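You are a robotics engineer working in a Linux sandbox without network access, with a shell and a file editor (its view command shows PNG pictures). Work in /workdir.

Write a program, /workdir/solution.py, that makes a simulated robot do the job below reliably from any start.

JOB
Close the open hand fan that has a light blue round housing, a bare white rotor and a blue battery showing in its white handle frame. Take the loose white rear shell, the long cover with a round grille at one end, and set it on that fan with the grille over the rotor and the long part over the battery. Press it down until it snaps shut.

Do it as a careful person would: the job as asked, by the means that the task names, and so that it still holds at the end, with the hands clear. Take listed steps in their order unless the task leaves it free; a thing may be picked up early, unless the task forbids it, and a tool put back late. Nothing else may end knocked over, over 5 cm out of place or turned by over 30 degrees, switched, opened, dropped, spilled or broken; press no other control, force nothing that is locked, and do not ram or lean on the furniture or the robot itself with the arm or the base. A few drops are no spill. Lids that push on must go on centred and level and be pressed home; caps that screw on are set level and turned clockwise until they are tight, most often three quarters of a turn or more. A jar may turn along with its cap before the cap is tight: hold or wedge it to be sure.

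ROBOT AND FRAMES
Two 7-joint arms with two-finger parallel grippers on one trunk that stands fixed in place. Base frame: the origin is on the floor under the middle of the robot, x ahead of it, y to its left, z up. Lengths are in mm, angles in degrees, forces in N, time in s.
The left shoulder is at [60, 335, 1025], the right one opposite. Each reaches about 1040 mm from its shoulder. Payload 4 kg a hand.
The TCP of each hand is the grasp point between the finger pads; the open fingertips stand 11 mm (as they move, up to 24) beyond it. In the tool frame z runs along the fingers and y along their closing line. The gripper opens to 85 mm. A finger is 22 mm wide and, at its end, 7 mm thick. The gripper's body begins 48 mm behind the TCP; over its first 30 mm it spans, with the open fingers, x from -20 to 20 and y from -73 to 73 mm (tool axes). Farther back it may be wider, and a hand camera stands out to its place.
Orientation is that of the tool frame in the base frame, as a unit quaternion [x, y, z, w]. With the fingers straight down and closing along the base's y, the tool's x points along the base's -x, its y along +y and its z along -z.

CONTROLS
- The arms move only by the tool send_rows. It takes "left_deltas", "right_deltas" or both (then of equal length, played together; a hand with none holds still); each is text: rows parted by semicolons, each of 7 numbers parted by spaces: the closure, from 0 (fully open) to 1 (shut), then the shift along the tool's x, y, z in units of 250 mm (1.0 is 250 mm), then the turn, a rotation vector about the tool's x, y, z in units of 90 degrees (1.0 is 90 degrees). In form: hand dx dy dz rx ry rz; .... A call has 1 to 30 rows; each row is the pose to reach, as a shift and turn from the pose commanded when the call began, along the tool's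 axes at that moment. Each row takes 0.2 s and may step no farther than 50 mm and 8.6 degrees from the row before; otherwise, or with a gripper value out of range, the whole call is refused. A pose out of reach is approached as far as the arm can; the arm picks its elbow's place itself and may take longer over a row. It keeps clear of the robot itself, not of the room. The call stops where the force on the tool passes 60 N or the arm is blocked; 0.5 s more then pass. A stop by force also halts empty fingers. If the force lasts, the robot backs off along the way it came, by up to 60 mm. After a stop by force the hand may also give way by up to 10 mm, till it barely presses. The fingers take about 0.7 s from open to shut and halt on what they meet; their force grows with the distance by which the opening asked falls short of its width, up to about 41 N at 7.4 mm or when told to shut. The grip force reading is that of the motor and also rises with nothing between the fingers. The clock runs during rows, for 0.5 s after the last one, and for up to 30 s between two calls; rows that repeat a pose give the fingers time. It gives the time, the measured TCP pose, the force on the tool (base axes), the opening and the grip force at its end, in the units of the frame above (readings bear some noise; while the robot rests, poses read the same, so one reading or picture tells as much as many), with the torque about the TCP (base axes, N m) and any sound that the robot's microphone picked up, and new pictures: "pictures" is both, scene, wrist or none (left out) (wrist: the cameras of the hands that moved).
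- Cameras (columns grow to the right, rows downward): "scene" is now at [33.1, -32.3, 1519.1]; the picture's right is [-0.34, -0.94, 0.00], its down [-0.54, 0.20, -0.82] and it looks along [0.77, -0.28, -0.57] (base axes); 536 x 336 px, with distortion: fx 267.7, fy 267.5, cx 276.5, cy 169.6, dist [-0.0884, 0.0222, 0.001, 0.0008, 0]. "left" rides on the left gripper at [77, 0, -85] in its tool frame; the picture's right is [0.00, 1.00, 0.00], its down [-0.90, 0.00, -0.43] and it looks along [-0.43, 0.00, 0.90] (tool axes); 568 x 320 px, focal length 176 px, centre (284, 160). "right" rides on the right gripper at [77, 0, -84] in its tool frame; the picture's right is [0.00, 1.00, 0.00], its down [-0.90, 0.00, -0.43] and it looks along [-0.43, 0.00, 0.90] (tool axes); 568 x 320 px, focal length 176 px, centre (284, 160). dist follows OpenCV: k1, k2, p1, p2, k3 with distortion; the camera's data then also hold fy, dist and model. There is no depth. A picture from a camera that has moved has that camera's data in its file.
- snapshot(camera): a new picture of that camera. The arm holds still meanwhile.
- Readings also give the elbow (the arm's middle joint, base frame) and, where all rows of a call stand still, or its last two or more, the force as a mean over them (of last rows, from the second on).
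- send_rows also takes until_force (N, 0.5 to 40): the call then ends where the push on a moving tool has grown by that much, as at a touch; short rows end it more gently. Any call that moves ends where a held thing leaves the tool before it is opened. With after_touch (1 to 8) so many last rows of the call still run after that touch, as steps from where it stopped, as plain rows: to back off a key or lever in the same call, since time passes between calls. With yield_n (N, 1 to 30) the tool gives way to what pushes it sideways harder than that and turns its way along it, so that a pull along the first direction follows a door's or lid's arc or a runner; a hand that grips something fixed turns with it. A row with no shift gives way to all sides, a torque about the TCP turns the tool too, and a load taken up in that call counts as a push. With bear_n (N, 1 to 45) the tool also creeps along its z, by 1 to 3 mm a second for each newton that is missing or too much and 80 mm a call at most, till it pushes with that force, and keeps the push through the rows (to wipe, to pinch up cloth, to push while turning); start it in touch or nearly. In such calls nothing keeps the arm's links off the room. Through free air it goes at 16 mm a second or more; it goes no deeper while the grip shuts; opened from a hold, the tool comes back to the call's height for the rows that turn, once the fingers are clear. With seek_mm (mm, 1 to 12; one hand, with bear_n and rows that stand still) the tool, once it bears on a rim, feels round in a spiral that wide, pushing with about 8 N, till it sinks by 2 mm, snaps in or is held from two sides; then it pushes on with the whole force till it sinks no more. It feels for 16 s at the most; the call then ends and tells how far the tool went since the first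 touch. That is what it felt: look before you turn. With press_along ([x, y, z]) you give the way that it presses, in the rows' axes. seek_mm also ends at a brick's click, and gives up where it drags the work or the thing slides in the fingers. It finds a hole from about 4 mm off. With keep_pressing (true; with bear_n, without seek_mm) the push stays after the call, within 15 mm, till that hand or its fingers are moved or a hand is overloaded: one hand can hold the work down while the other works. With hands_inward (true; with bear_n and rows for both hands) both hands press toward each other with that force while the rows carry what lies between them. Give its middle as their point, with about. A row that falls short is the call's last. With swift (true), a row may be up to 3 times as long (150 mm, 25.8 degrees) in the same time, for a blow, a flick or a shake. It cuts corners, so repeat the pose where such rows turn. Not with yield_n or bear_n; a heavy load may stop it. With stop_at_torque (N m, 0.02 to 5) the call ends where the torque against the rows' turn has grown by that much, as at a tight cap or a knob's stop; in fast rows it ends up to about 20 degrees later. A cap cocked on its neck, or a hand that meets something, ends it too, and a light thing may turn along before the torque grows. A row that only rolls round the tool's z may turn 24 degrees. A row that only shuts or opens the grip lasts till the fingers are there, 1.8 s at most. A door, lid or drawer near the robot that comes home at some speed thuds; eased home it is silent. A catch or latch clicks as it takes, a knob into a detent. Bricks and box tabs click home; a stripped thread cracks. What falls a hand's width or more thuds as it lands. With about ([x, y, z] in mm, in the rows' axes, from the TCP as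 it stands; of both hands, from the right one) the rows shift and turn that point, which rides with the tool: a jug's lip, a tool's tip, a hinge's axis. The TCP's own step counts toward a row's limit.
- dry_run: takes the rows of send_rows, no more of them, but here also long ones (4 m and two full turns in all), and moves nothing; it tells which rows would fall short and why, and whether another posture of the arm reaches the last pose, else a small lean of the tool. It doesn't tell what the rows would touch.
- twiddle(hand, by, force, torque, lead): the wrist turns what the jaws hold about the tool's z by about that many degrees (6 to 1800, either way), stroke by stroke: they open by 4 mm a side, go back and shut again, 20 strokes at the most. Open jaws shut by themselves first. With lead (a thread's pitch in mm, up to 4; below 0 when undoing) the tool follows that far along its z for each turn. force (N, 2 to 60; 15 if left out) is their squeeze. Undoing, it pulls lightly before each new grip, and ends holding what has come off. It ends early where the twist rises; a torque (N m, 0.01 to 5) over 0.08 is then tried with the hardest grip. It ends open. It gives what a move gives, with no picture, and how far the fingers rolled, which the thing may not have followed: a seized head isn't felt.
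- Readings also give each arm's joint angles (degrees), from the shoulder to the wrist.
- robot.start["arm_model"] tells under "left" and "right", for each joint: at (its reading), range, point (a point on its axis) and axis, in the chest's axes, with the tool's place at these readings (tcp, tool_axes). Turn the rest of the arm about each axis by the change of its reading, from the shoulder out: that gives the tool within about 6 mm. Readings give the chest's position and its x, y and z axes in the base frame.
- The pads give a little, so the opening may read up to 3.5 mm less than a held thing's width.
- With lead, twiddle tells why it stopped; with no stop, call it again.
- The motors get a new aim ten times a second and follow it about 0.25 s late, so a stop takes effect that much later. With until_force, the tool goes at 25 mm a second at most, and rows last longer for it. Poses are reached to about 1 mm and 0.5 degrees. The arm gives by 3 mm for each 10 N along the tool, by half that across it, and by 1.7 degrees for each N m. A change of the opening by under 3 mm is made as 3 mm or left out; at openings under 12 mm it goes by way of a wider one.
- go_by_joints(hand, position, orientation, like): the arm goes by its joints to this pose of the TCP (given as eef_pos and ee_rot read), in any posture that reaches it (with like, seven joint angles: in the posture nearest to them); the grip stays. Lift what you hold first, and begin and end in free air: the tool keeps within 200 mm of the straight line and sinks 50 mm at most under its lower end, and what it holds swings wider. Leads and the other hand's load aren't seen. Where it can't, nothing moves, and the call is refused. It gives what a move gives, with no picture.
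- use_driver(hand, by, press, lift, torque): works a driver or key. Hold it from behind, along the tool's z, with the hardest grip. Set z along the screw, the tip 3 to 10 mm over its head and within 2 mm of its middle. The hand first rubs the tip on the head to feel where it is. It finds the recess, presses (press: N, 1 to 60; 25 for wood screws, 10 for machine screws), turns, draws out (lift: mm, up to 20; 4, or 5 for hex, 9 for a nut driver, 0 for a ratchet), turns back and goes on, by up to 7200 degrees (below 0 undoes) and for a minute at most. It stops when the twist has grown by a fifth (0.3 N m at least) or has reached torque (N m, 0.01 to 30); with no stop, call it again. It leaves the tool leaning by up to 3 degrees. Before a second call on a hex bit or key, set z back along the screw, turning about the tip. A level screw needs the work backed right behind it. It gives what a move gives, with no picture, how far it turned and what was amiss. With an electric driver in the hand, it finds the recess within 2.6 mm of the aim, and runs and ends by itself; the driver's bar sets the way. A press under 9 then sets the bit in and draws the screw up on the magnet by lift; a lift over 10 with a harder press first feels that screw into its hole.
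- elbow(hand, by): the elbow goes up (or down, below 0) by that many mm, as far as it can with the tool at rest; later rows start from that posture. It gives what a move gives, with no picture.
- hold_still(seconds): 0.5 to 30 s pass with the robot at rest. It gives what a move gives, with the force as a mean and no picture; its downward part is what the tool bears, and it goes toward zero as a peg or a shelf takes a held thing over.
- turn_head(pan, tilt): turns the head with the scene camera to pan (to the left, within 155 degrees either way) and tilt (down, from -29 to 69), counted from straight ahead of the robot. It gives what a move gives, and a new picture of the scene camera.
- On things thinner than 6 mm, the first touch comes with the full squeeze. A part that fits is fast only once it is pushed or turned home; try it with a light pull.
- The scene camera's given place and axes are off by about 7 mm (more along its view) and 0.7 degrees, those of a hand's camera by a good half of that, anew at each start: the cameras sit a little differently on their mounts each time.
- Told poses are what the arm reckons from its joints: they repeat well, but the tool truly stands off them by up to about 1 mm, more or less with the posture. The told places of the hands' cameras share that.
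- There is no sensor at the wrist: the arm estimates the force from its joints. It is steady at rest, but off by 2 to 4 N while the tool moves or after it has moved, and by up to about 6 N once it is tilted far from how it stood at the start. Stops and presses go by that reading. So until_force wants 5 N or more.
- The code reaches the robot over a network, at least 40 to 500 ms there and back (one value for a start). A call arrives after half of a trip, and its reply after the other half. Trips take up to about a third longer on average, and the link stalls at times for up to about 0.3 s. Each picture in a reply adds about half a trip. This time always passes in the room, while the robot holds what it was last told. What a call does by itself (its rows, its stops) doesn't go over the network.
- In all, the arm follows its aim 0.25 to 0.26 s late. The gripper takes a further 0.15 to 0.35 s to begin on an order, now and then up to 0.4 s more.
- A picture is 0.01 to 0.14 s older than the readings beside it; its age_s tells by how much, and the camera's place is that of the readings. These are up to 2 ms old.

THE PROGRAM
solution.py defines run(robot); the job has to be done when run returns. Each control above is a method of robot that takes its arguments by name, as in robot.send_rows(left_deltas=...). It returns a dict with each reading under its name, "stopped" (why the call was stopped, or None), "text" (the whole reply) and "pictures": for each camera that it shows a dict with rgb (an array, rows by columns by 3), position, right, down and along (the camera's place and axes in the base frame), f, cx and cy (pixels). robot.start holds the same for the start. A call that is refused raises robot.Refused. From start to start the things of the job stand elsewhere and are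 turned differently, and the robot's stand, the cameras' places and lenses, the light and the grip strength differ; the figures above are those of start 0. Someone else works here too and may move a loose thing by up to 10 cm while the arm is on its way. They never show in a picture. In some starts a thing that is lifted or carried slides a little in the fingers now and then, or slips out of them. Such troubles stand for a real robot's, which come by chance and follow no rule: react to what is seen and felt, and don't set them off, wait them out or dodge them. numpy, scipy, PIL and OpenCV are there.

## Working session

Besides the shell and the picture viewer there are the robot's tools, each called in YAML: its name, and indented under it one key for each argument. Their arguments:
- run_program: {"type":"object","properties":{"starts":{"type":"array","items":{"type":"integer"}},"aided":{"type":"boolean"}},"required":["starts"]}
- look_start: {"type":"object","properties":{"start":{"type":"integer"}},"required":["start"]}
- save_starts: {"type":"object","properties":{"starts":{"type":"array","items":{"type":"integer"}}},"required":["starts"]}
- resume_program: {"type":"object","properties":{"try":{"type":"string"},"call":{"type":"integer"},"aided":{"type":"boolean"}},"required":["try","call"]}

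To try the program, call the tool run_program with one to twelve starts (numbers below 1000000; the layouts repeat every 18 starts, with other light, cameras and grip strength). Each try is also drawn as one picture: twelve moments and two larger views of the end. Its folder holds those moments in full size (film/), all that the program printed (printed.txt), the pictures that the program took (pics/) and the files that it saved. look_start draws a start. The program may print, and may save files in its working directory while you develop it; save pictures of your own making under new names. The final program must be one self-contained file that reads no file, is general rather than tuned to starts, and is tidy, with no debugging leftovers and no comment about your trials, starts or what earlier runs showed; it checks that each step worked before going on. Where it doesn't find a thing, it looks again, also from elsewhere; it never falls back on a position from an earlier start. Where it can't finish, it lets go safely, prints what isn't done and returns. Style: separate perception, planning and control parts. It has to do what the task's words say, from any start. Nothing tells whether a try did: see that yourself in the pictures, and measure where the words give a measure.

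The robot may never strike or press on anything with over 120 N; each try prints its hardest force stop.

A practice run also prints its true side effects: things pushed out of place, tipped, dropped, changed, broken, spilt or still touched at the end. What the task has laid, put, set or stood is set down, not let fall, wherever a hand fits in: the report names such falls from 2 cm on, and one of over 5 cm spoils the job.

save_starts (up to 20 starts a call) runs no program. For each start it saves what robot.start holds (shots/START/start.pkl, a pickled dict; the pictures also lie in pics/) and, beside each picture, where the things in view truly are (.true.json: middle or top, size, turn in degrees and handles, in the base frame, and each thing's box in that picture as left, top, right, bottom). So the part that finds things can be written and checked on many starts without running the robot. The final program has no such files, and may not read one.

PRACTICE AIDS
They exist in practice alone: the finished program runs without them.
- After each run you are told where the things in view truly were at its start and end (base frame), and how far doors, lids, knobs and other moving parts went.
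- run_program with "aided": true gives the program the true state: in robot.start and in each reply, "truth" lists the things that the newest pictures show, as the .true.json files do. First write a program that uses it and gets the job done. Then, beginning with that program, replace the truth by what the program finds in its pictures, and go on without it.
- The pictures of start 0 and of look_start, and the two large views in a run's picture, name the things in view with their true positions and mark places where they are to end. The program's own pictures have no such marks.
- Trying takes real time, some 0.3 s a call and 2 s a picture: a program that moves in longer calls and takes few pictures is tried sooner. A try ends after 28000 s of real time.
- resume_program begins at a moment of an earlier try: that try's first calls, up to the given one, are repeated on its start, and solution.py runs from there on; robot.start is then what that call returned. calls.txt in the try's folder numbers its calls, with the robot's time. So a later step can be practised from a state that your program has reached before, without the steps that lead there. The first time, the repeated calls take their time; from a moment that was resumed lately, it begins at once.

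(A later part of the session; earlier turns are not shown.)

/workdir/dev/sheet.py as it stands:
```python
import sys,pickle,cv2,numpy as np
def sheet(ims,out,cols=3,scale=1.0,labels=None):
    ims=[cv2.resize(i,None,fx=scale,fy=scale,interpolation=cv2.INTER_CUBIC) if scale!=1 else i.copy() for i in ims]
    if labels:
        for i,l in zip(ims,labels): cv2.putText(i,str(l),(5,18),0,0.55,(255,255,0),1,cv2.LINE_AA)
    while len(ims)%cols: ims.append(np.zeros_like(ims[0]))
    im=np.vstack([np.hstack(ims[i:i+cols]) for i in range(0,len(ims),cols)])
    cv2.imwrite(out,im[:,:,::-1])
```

run_program:
  starts: [2]
  aided: true

```text
start 2: the program ran to its end; ended at 85 s after 39 calls; force stops 0; side effects: none; picture: runs/004_start2/film.png
truly, at the start (base frame, mm): handle frame middle [786.0, -72.0, 781.0], turned -88.0 degrees; battery cell middle [751.0, -73.0, 777.0], turned -88.0 degrees; packed fan box middle [810.0, -255.0, 799.0], turned -90.0 degrees; rear shell middle [733.0, 120.0, 779.0], turned -90.0 degrees; fan rotor middle [836.0, -70.0, 796.0], turned to 0.0 degrees (shut 0.0, open 360.0); box lid middle [810.0, -411.0, 881.0], turned to 100.0 degrees (shut 0.0, open 170.0); open hand fan middle [838.0, -70.0, 776.0], turned -88.0 degrees; empty fan box middle [810.0, -365.0, 799.0], turned -90.0 degrees; driver lever middle [831.0, 303.0, 802.0], turned to -0.0 degrees (shut 0.0, open 7.0); electric screwdriver middle [822.0, 300.0, 778.0], turned -71.0 degrees
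truly, at the end (base frame, mm): handle frame middle [786.0, -72.0, 781.0], turned -88.0 degrees; battery cell middle [751.0, -73.0, 777.0], turned -88.0 degrees; motor lead middle [802.0, -74.0, 787.0]; fan rotor middle [836.0, -70.0, 796.0], turned to 0.0 degrees (shut 0.0, open 360.0); open hand fan middle [838.0, -70.0, 776.0], turned -88.0 degrees; rear shell middle [733.0, 120.0, 779.0], turned -90.0 degrees; packed fan box middle [810.0, -255.0, 799.0], turned -90.0 degrees; charger switch middle [969.0, -112.0, 787.0], turned to -0.0 degrees (shut 0.0, open 20.0); cell charger middle [995.0, -90.0, 780.0], turned -90.0 degrees; empty fan box middle [810.0, -365.0, 799.0], turned -90.0 degrees; rubber stamp middle [970.0, -235.0, 798.0], turned -90.0 degrees; box lid middle [810.0, -411.0, 881.0], turned to 100.0 degrees (shut 0.0, open 170.0); direction slide middle [772.0, 283.0, 799.0], slid to 0.0 (shut 0.0, open 6.0); driver lever middle [831.0, 303.0, 802.0], turned to -0.0 degrees (shut 0.0, open 7.0); third left small parts cabinet drawer middle [1075.0, -235.0, 862.0], slid to 0.0 (shut 0.0, open 125.0); electric screwdriver middle [822.0, 300.0, 778.0], turned -71.0 degrees
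truly, parts that move: fan rotor turns from 0 (shut) to 360 (open) degrees: 0 at the start, 0 to 0 on the way, 0 at the end; box lid turns from 0 (shut) to 170 (open) degrees: 100 at the start, 100 to 100 on the way, 100 at the end; driver lever turns from 0 (shut) to 7 (open) degrees: -0 at the start, -0 to -0 on the way, -0 at the end; charger switch turns from 0 (shut) to 20 (open) degrees: -0 at the start, -0 to -0 on the way, -0 at the end; direction slide slides from 0 (shut) to 6 (open) mm: 0 at the start, 0 to 0 on the way, 0 at the end; third left small parts cabinet drawer slides from 0 (shut) to 125 (open) mm: 0 at the start, 0 to 0 on the way, 0 at the end; bottom left small parts cabinet drawer slides from 0 (shut) to 125 (open) mm: 0 at the start, 0 to 0 on the way, 0 at the end; second left small parts cabinet drawer slides from 0 (shut) to 125 (open) mm: 0 at the start, 0 to 0 on the way, 0 at the end
.9, 73.1, -15.5, 34.2, 151.9, -48.1, 68.7]
 None [720.  80. 950.] [719.0, 79.3, 951.1] [34.5, 40.2, 24.1, 76.4, 155.3, -37.5, 15.8]
 None [720. 120. 950.] [719.7, 119.5, 949.8] [52.2, 48.8, 59.1, 78.2, 133.1, -46.1, -79.5]
 None [720. 120. 950.] [720.4, 119.7, 949.8] [52.6, 56.7, 73.7, 71.2, 120.5, -63.3, -165.6]
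shell top None [701.1 120.  835.4] [701.0, 120.2, 835.5] [54.4, 62.4, 66.7, 83.7, 110.9, -49.4, -156.1]
shell top head None [749.1 120.  835.4] [748.7, 120.0, 834.7] [48.9, 66.2, 66.9, 72.0, 112.7, -53.4, -161.8]
shell top tail None [646.1 120.  795.4] [646.2, 119.3, 795.7] [59.4, 61.4, 63.0, 96.0, 104.9, -41.1, -148.8]
 None [680. 120. 950.] [679.8, 120.1, 950.8] [58.5, 52.9, 74.2, 81.0, 121.9, -58.9, -162.6]
 None [ 500.  350. 1050.] [499.7, 349.0, 1049.8] [73.4, 22.5, 102.5, 110.6, 140.1, -56.2, -137.0]
 None [ 650. -100.  950.] [650.0, -99.7, 949.9] [7.6, 35.2, -34.8, 98.7, 77.1, 39.3, 90.2]
fan front None [772.9 -72.  830.3] [773.0, -72.3, 830.0] [17.5, 58.6, -20.4, 90.6, 127.7, 43.4, 43.8]
fan front2 None [844.6 -72.  824.3] [844.7, -72.9, 824.3] [14.0, 63.6, -23.4, 64.5, 82.5, 32.4, 97.1]
 None [780. -50. 930.] [779.6, -49.6, 930.7] [-3.1, 50.7, -38.1, 83.5, 85.6, 13.4, 120.9]
fan 45 None [830.3 -54.7 831.3] [829.9, -53.6, 831.0] [-3.6, 65.3, -26.0, 71.5, 101.5, -14.1, 119.1]
 None [760. -30. 950.] [760.7, -31.4, 949.3] [1.0, 50.0, -13.3, 73.9, 118.7, -36.3, 98.6]
 None [740. 140. 930.] [739.4, 140.8, 931.0] [13.4, 68.3, -12.7, 41.0, 126.4, -57.8, 94.2]
shell side R None [744.8 136.7 832.2] [744.9, 136.6, 831.5] [12.4, 77.4, -15.2, 39.3, 126.2, -54.7, 101.3]
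shell side R head None [779.5 155.4 832.2] [779.0, 156.2, 832.4] [15.6, 80.8, -12.0, 29.5, 126.2, -53.5, 93.1]
shell side R tail None [699.8 176.7 832.2] [699.6, 177.0, 832.9] [14.2, 72.9, -19.2, 51.8, 123.7, -45.1, 106.3]
 None [720. 130. 950.] [720.2, 129.0, 950.4] [11.8, 63.2, -14.2, 48.7, 126.8, -55.9, 95.7]
 None [700. -60. 950.] [699.9, -59.8, 948.5] [49.3, 43.3, 38.5, 76.2, 159.6, -40.0, 76.7]
 None [720. -72. 950.] [720.4, -71.6, 949.8] [41.1, 45.8, 31.9, 65.5, 163.1, -50.2, 165.9]
fan top None [756.1 -72.  835.4] [755.4, -72.0, 835.0] [37.3, 56.9, 28.5, 64.4, 159.7, -40.1, 167.5]
fan top head None [802.1 -72.  830.4] [801.8, -72.5, 830.8] [32.8, 63.0, 28.4, 50.4, 159.0, -47.2, 166.8]
fan top tail None [696.1 -72.  815.4] [696.4, -72.2, 816.0] [42.1, 52.3, 28.3, 79.6, 159.0, -30.1, 167.9]
 None [700. -72. 950.] [700.8, -71.4, 950.1] [43.1, 43.7, 32.6, 69.9, 163.2, -48.6, 165.8]
```

```bash
cd /workdir && python3 -c "
import sys; sys.path.insert(0,'dev')
from sheet import *
S=pickle.load(open('runs/004_start2/shots.pkl','rb'))
A=[s for s in S if s[0].startswith('shell')]; B=[s for s in S if s[0].startswith('fan')]
sheet([s[1]['rgb'] for s in A],'dev/a.png',3,1,[s[0] for s in A])
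sheet([s[1]['rgb'] for s in B],'dev/b.png',3,1,[s[0] for s in B])
"
```

```text
(no output)
```

View /workdir/dev/a.png

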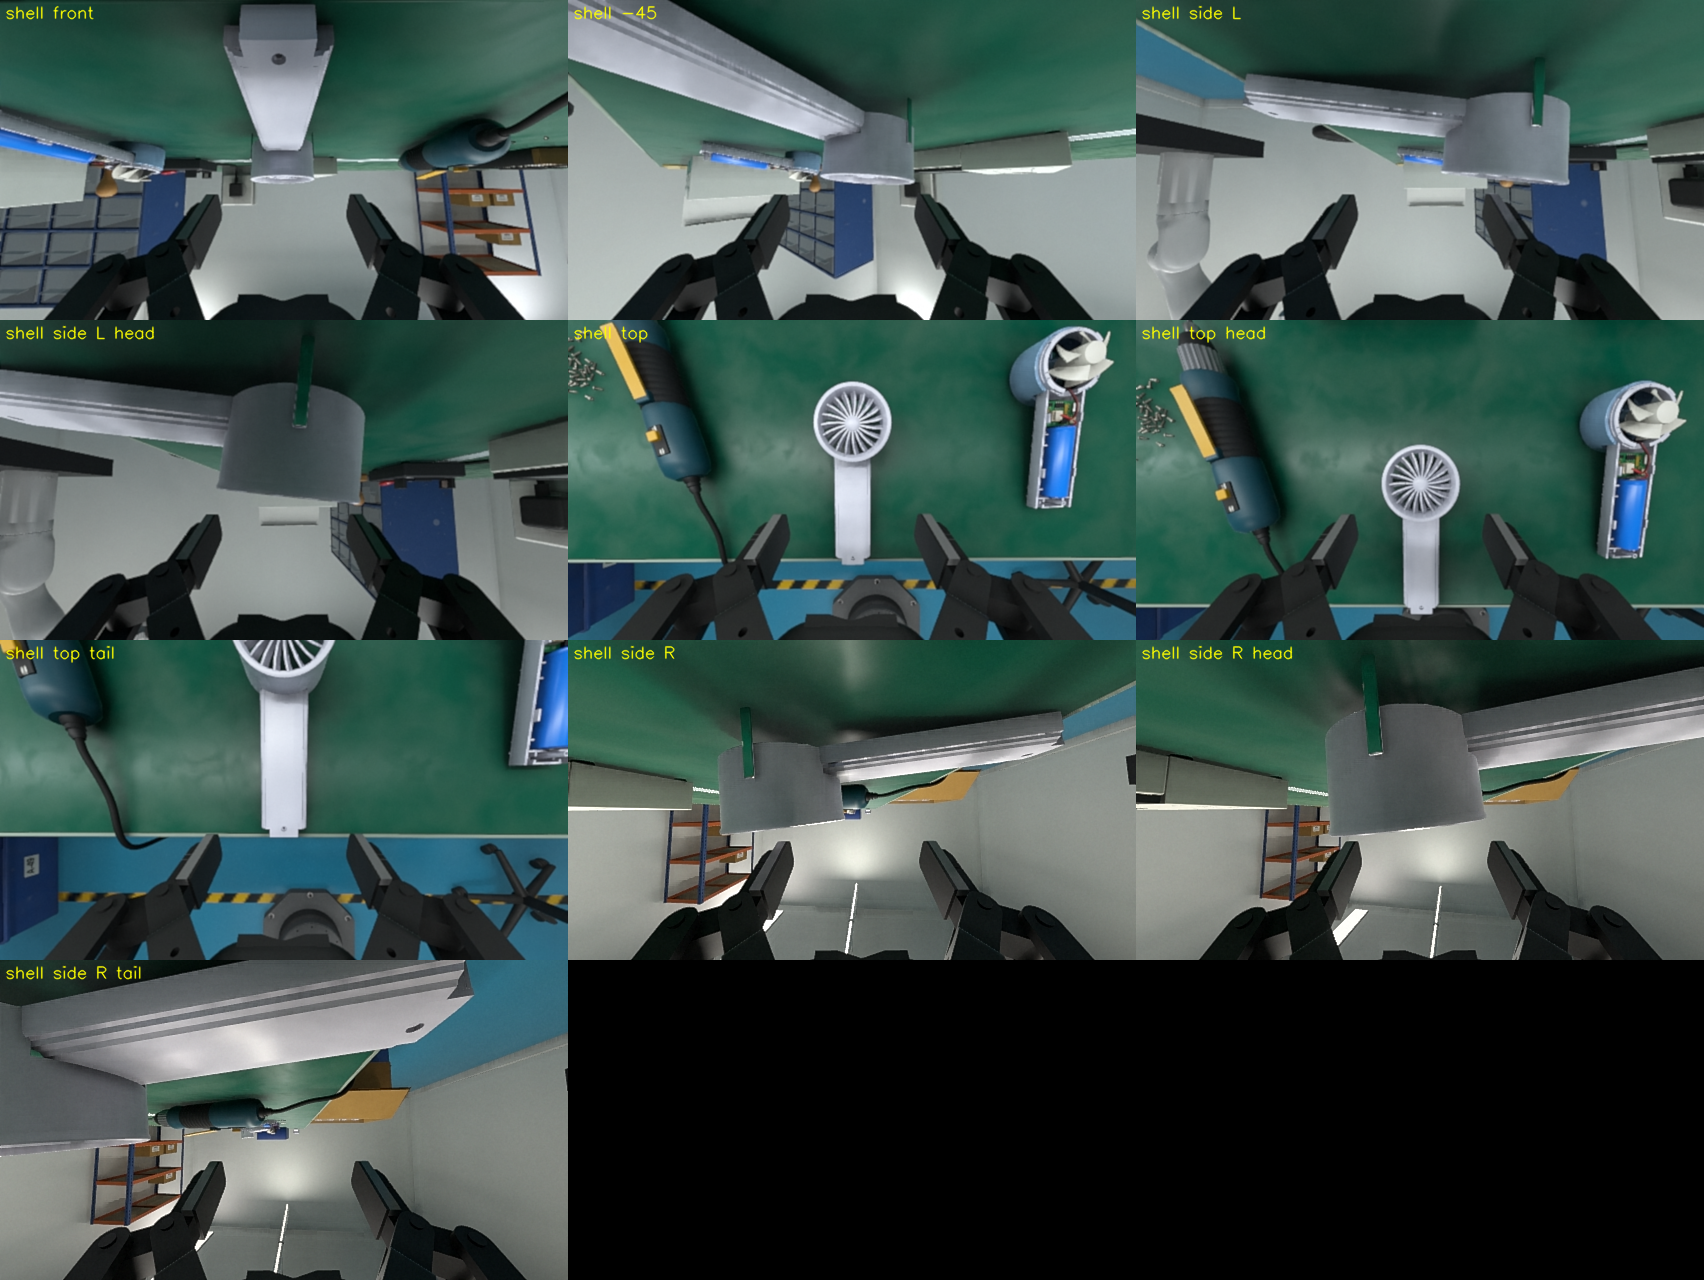

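View /workdir/dev/b.png

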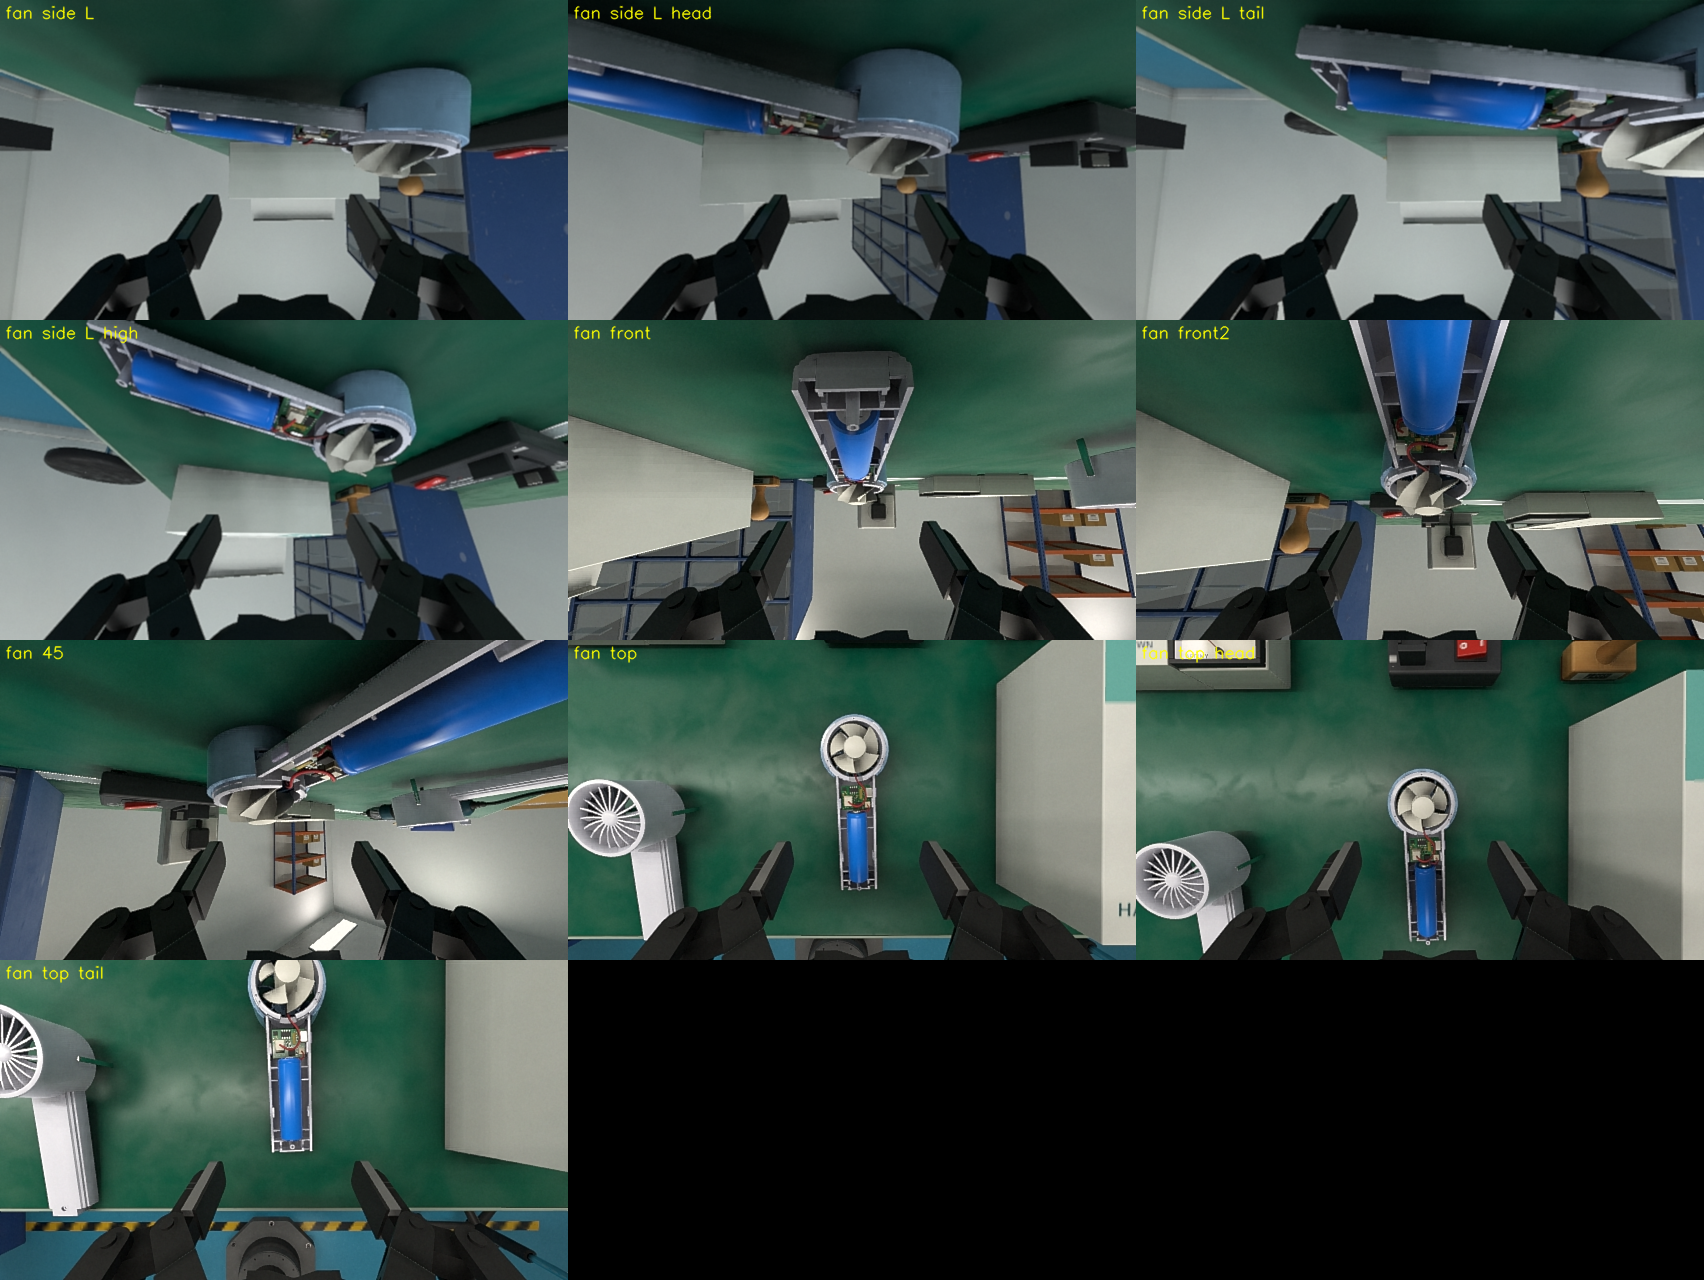

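```bash
cd /workdir && python3 -c "
import sys; sys.path.insert(0,'dev')
from sheet import *
S={s[0]:s[1]['rgb'] for s in pickle.load(open('runs/004_start2/shots.pkl','rb'))}
def g(k,x,y,w=280,h=190): 
    a=S[k][y:y+h,x:x+w][::-1,::-1]
    return (255*(a/255.)**0.7).astype(np.uint8)
sheet([g('shell side R head',130,0),g('shell side L head',150,0),g('shell side R',110,40),g('shell front',140,0),g('shell side R',280,30),g('shell top',140,50,280,190)],'dev/a.png',2,3)
sheet([g('fan side L head',160,20),g('fan side L',230,30),g('fan side L high',200,20),g('fan front',150,10),g('fan 45',170,40),g('fan side L tail',140,10)],'dev/b.png',2,3)
"
```

```text
(no output)
```

View /workdir/dev/a.png

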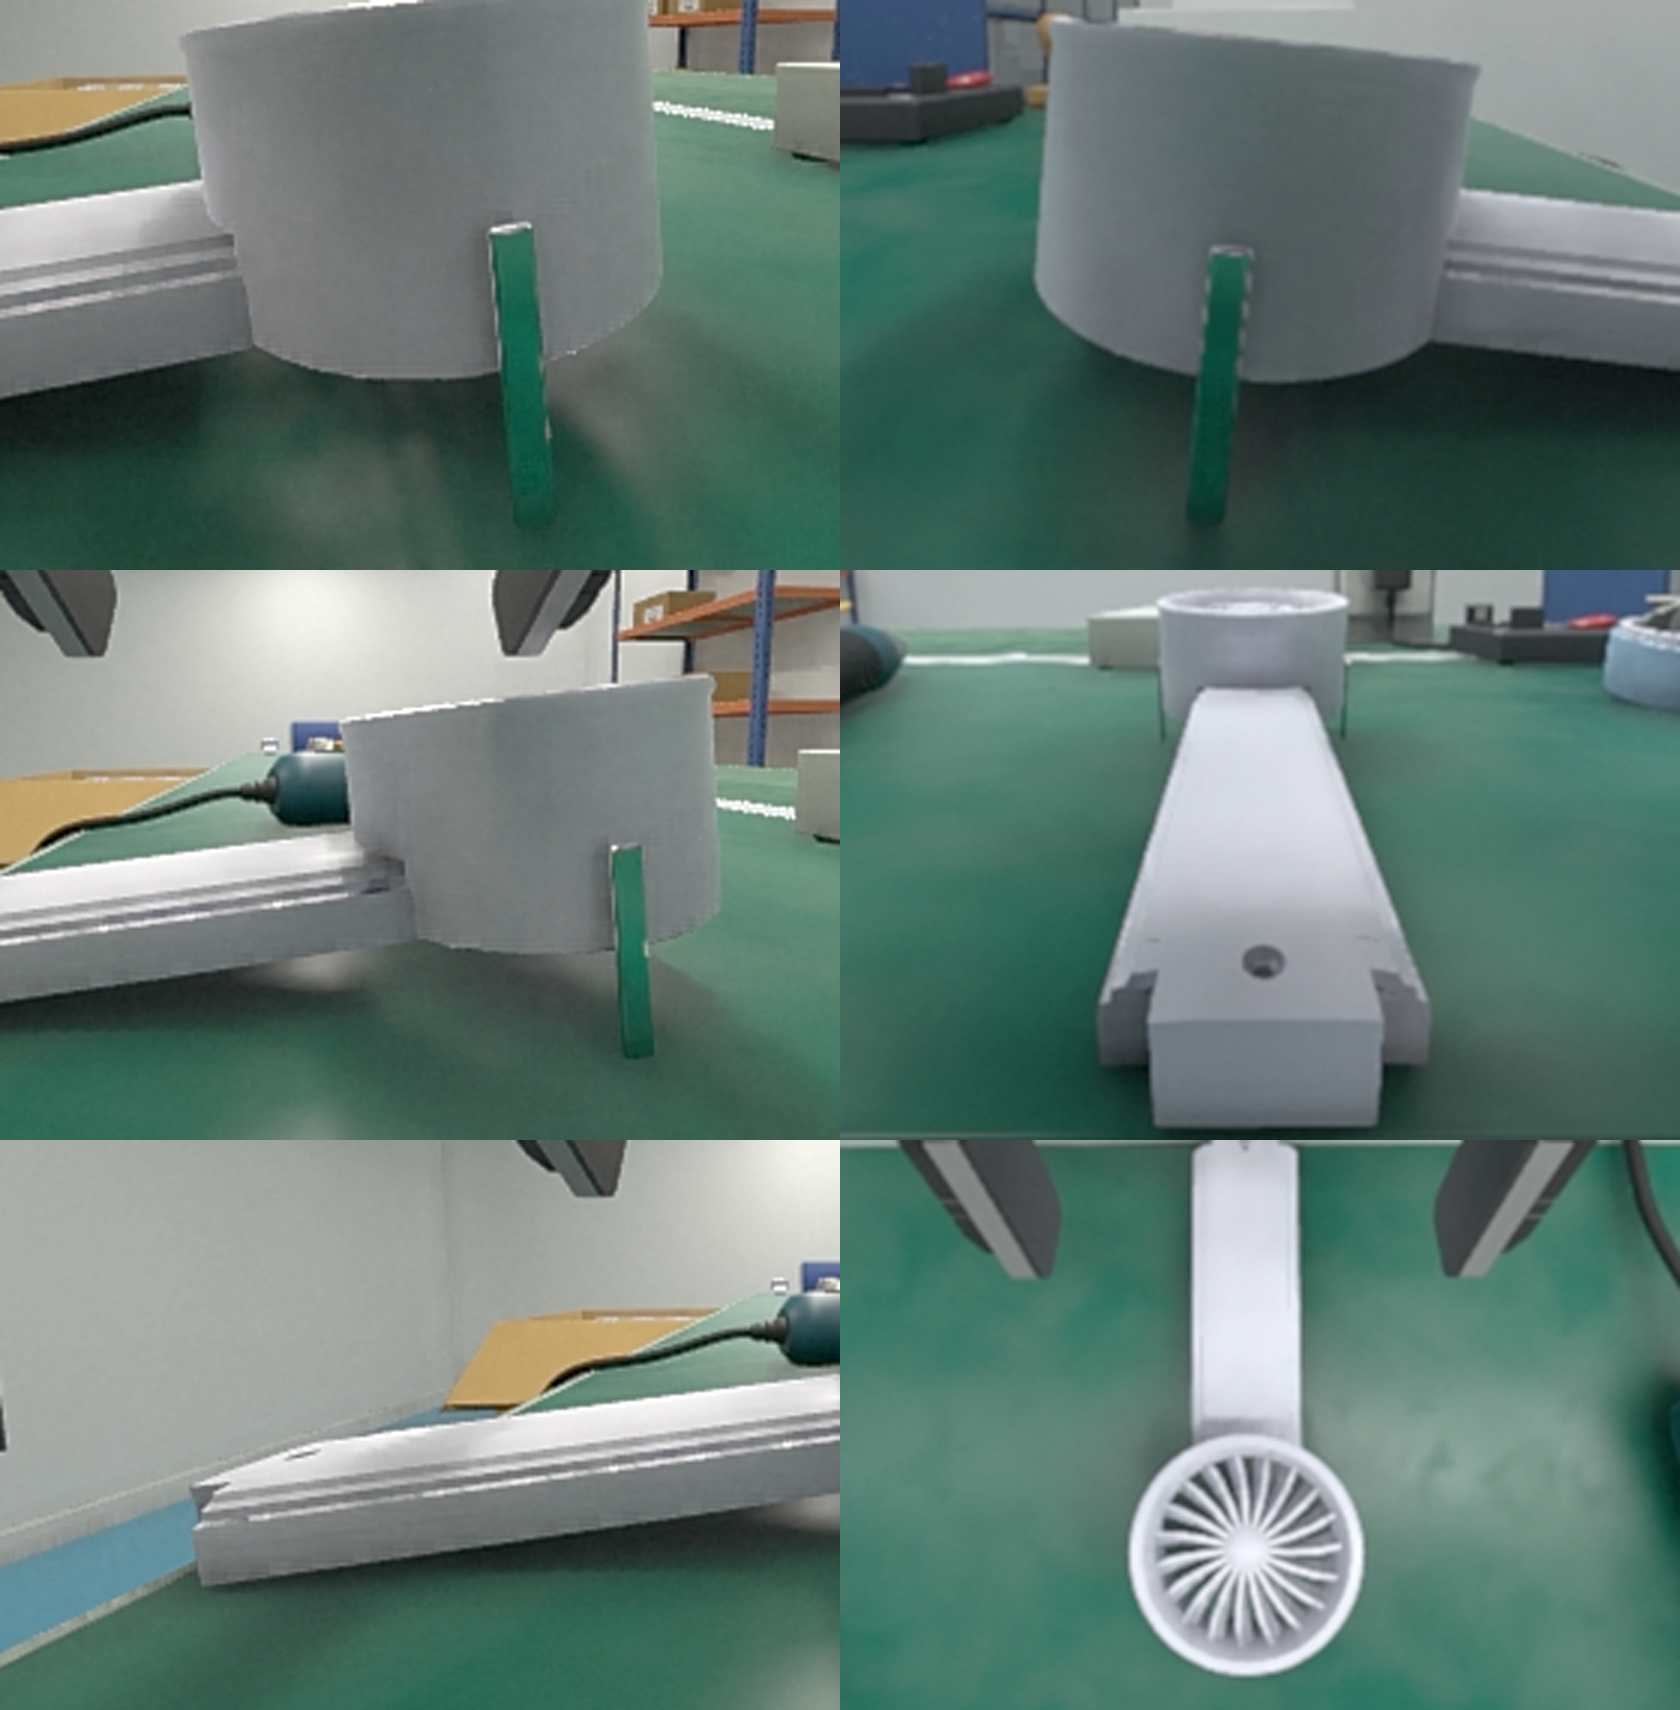

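View /workdir/dev/b.png

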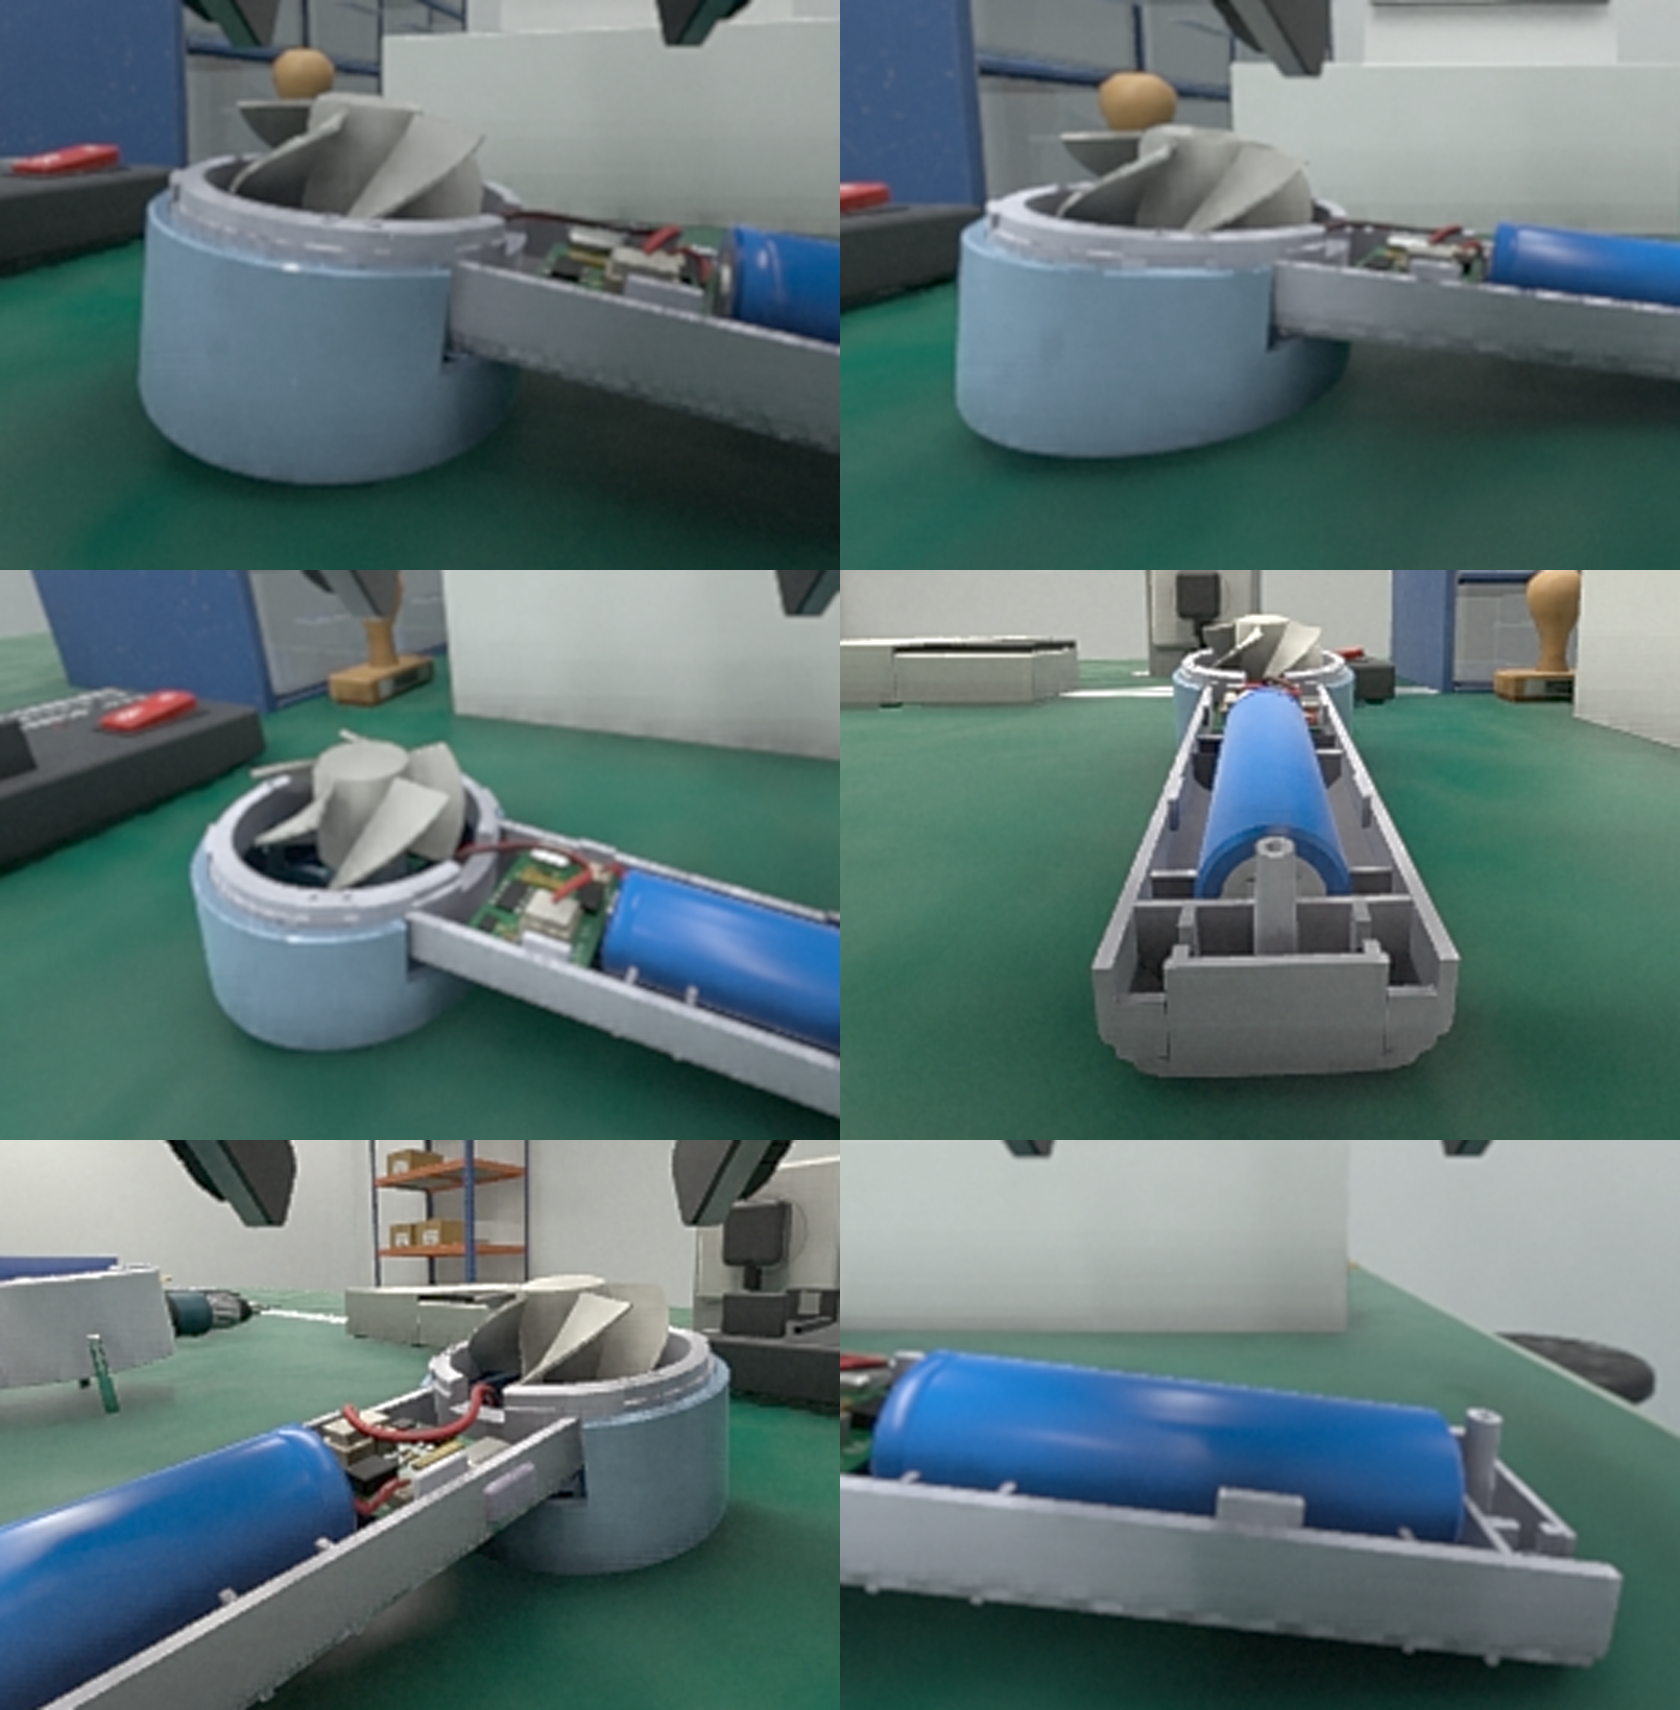

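```bash
cd /workdir && cat > dev/geom.py <<'EOF'
import numpy as np, pickle, cv2
from scipy.spatial.transform import Rotation as Rot
from scipy.ndimage import map_coordinates, gaussian_filter
from scipy.optimize import least_squares
def T_of(p,R):
    T=np.eye(4); T[:3,:3]=R.as_matrix() if isinstance(R,Rot) else R; T[:3,3]=p; return T
def tw(v): return T_of(v[:3],Rot.from_rotvec(v[3:6],degrees=True))
def cam_T(pic):
    M=np.column_stack([pic['right'],pic['down'],pic['along']]); u,_,v=np.linalg.svd(M)
    return T_of(pic['position'],u@v)
def proj(pic,Tc,P):
    q=(P-Tc[:3,3])@Tc[:3,:3]
    return q[:,:2]/np.maximum(q[:,2:],1)*pic['f']+[pic['cx'],pic['cy']]
def app(T,P): return P@T[:3,:3].T+T[:3,3]
def circ(r,z,a0=0,a1=360,n=73):
    a=np.radians(np.linspace(a0,a1,n)); return np.c_[r*np.cos(a),r*np.sin(a),np.full(n,z)]
def seg(a,b,n=2): return np.linspace(a,b,n)
def objT(x,y,z,yaw,tilt,roll=0): return T_of([x,y,z],Rot.from_euler('ZYX',[yaw,-tilt,roll],degrees=True))
def overlay(pic,Tc,curves,scale=4,box=None,gamma=0.8):
    im=cv2.resize((255*(pic['rgb']/255.)**gamma).astype(np.uint8),None,fx=scale,fy=scale,interpolation=cv2.INTER_CUBIC)
    allp=[]
    for c in curves:
        uv=proj(pic,Tc,c); allp.append(uv)
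        cv2.polylines(im,[np.round(((uv+OFF)*scale-0.5)*8).astype(np.int32)],False,(255,0,0),1,cv2.LINE_AA,3)
    return im,np.vstack(allp)
OFF=0.0
def crop(im,uv,scale,w=840,h=560):
    u=np.clip(uv,[0,0],[568,320]); c=(u.min(0)+u.max(0))/2*scale
    x=int(np.clip(c[0]-w/2,0,im.shape[1]-w)); y=int(np.clip(c[1]-h/2,0,im.shape[0]-h))
    return im[y:y+h,x:x+w]
EOF
cat > dev/ov1.py <<'EOF'
import sys; sys.path.insert(0,'dev')
from geom import *; from sheet import sheet
S={s[0]:s[1] for s in pickle.load(open('runs/004_start2/shots.pkl','rb'))}
Ts=objT(733+50*np.cos(.105)+10*.105,120,779+50*.105-10,0,6)
Tf=objT(836.3,-70.2,789,2,7.4)
shell=[circ(30,34),circ(29.5,0),circ(26,34)]+[seg([-126,s*17,z],[-24,s*17,z]) for s in(1,-1) for z in (0,7)]+[seg([-130,s*11,12],[-27,s*11,12]) for s in (1,-1)]+[seg([0,s*31,-14],[0,s*31,13]) for s in (1,-1)]+[seg([-130,-11,z],[-130,11,z]) for z in (0,12)]
fan=[circ(29.5,0),circ(29.5,-26),circ(27,4),circ(23,4),circ(7.5,17)]+[seg([-130,s*17,z],[-24,s*17,z]) for s in(1,-1) for z in (0,-9)]+[seg([-130,-17,z],[-130,17,z]) for z in (0,)]
for name,T,m,keys in (('a',Ts,shell,['shell top','shell top head','shell side L','shell side R','shell front','shell side R head']),('b',Tf,fan,['fan top','fan top tail','fan side L','fan side L high','fan front','fan 45'])):
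    ims=[]
    for k in keys:
        im,uv=overlay(S[k],cam_T(S[k]),[app(T,c) for c in m],3); ims.append(crop(im,uv,3))
    sheet(ims,f'dev/{name}.png',2,1,keys)
EOF
python3 dev/ov1.py
```

```text
(no output)
```

View /workdir/dev/a.png

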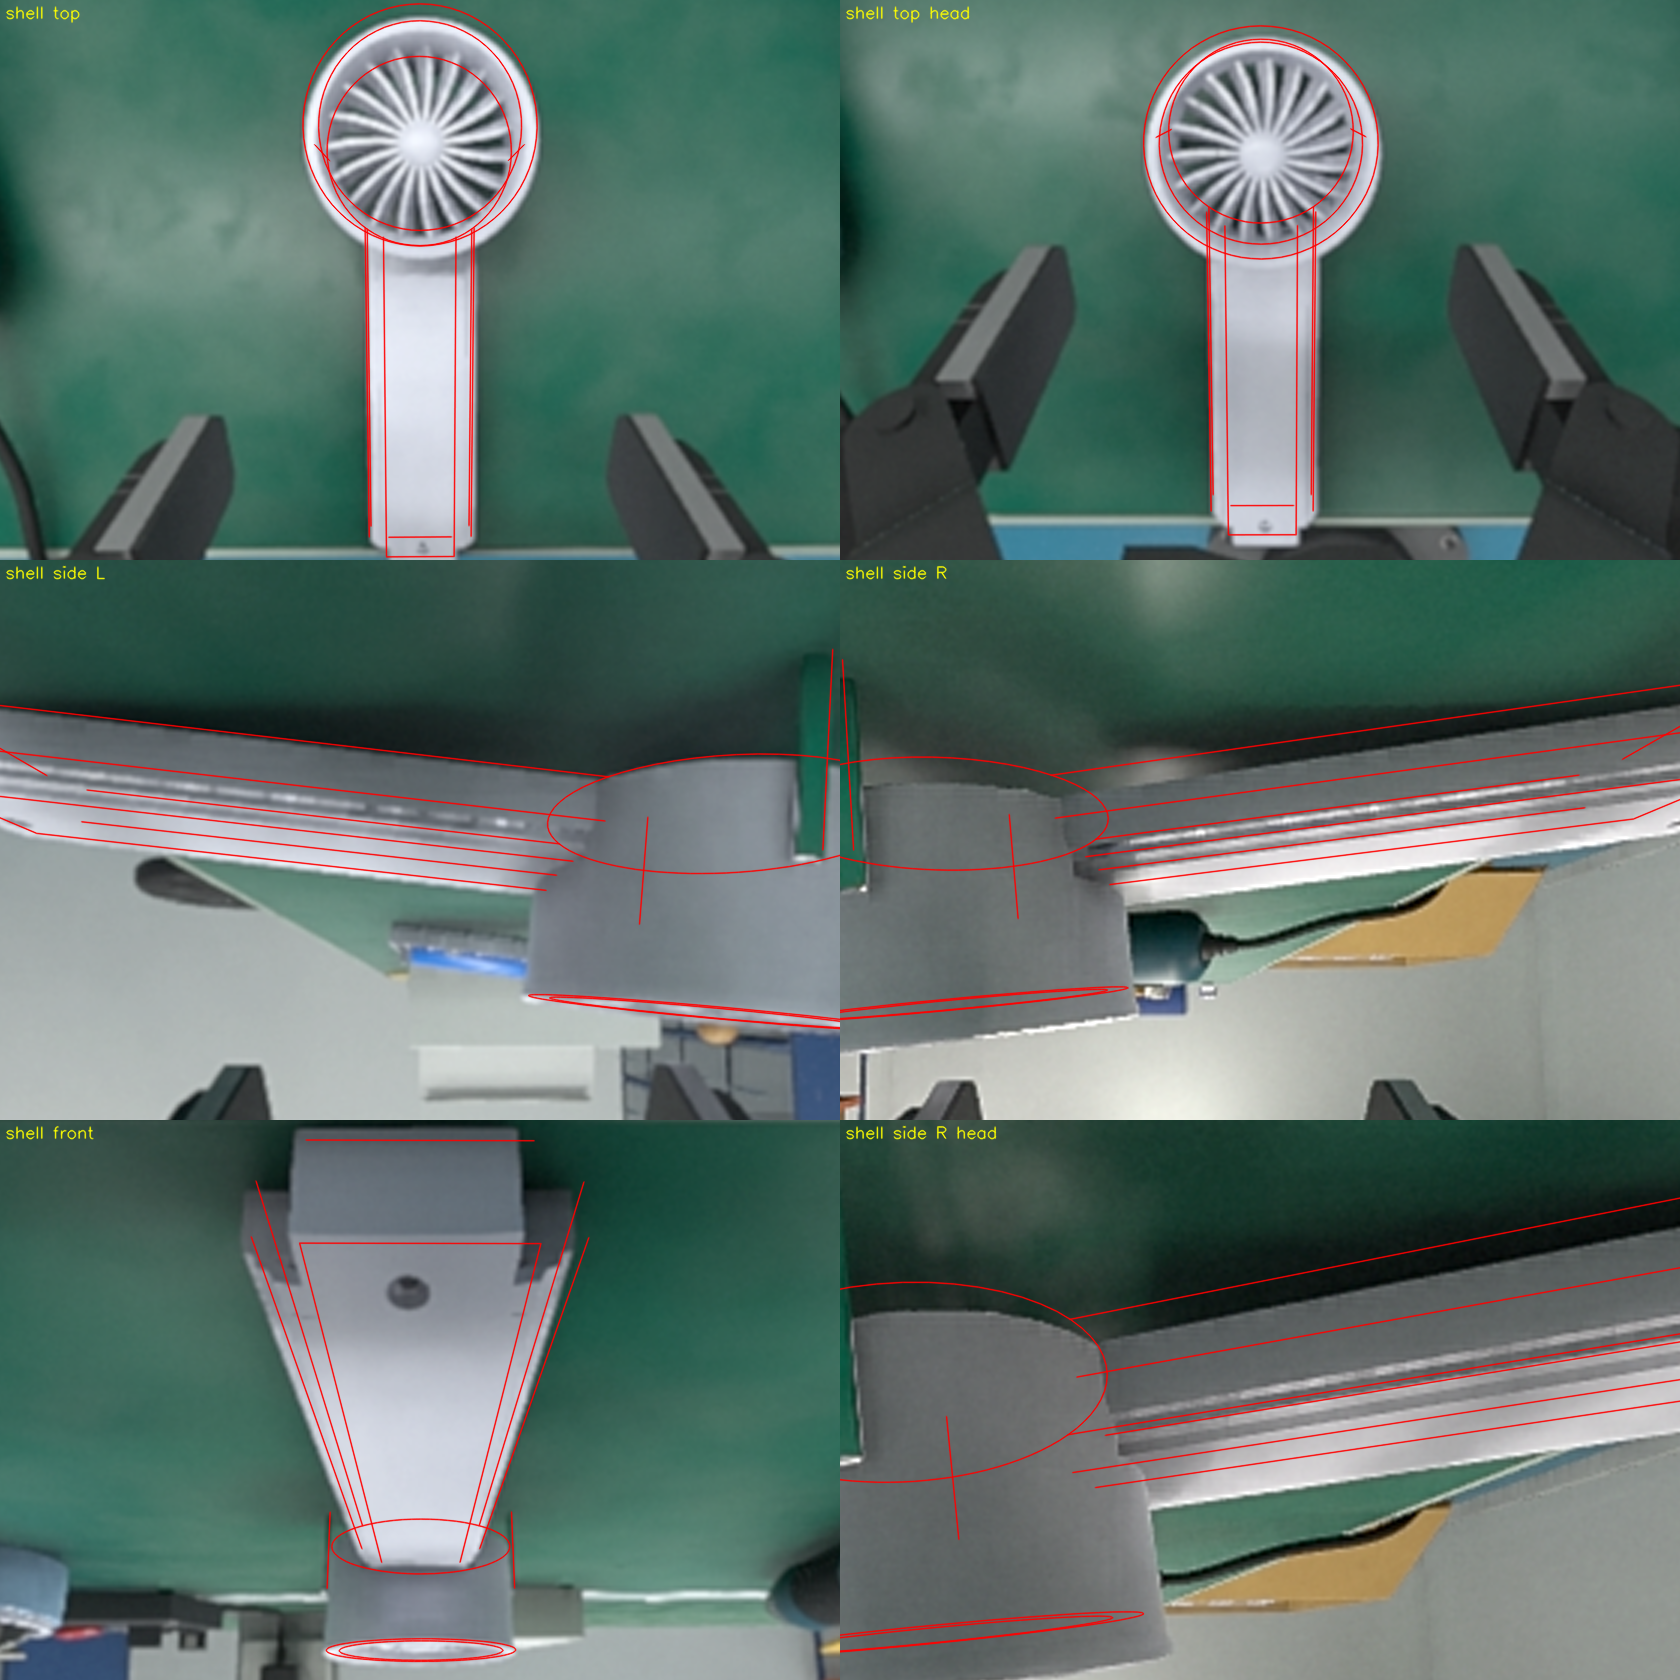

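```bash
cd /workdir && python3 -c "
import pickle,numpy as np
np.set_printoptions(linewidth=220)
S={s[0]:s[1]['rgb'] for s in pickle.load(open('runs/004_start2/shots.pkl','rb'))}
print(S['shell top'][200,258:276].T); print(S['shell top'][200,295:313].T)
print(S['shell top'][100,236:258].T)
print(S['fan top'][108,244:270].T);print(S['fan top'][200,264:290].T)
print(S['shell side R'][60:125,400].T)
S=[s for s in pickle.load(open('runs/003_start2/shots.pkl','rb'))]
"; python3 -c "
import sys; sys.path.insert(0,'/workdir/dev')
from sheet import *
S={s[0]:s[1]['rgb'] for s in pickle.load(open('/workdir/runs/004_start2/shots.pkl','rb'))}
sheet([S['fan top'][60:260,216:356],S['fan top tail'][0:200,216:356]],'/workdir/dev/b.png',2,6)
"
```

```text
[[ 32  31  29  27  25  23  24  25  62 141 201 207 192 202 208 208 206 206]
 [ 76  75  73  71  69  66  64  57  82 153 209 214 199 208 214 214 213 212]
 [ 62  62  59  57  54  52  52  48  82 160 221 227 213 223 229 229 227 226]]
[[206 205 202 199 197 201 191 107  32  28  28  29  29  31  32  34  36  36]
 [211 211 207 204 202 207 197 119  52  55  59  63  64  68  70  73  76  77]
 [225 224 221 217 216 220 207 123  48  46  49  51  52  56  57  59  61  62]]
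[[ 65  66  67  66  66  65  66  66  66 133 227 247 237 192 148 133 127 120 107  91  82  71]
 [102 102 101 100 100  99 100  98  92 149 235 253 242 197 154 137 131 125 112  97  90  79]
 [ 88  89  89  88  87  86  87  86  84 148 240 255 252 209 168 151 145 138 124 107  97  84]]
[[ 64  62  61  61  60  59  54  55 136 198 192 216 226 236 226  95  66  47 160 227 217 218 219 215 216 213]
 [ 90  89  87  87  86  85  79  78 155 213 200 217 224 233 223  94  66  46 156 222 212 212 213 211 211 207]
 [ 76  74  73  72  71  70  67  74 159 222 208 221 224 233 225  94  64  39 144 205 194 194 195 191 193 189]]
[[ 27  27  27  25  25  22  45 154 170  68  58  65  69  74  77  71  49  25  19  22  29  30  33  36  36  32]
 [ 63  63  63  59  56  47  58 157 170  67  58  65  68  73  82  94 100 100 105 110 115 115 116 117 116 115]
 [ 49  49  48  45  43  37  55 159 176  74  63  71  73  81  97 131 165 183 195 203 208 207 209 210 208 207]]
[[ 31  31  31  32  30  27  27  27  27  26  25  25  23  22  21  17  17  13  11   8   9   9   8   9  44  72  73  66  73  72  75  75  76  77  76  80  83  80  83  83  83  85  89 164 210  96  76  92 166 191 183 134 134 140
  203 200 198 198 198 196 195 195 194 194 195]
 [ 71  69  68  69  66  61  61  62  60  57  56  54  49  47  42  34  28  22  17  14  14  13  12  13  48  77  79  73  78  79  82  79  80  83  81  86  88  86  89  89  88  90  92 164 209  95  78  95 166 190 181 134 135 140
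  201 198 195 196 195 193 193 194 193 192 194]
 [ 55  54  53  54  50  47  48  48  46  44  44  42  39  37  34  27  24  19  17  14  14  12  11  12  49  78  78  71  77  78  82  79  79  82  81  85  87  85  87  87  88  89  91 165 210  96  79  95 167 192 184 136 136 142
  203 201 198 197 198 197 196 195 195 194 196]]
```

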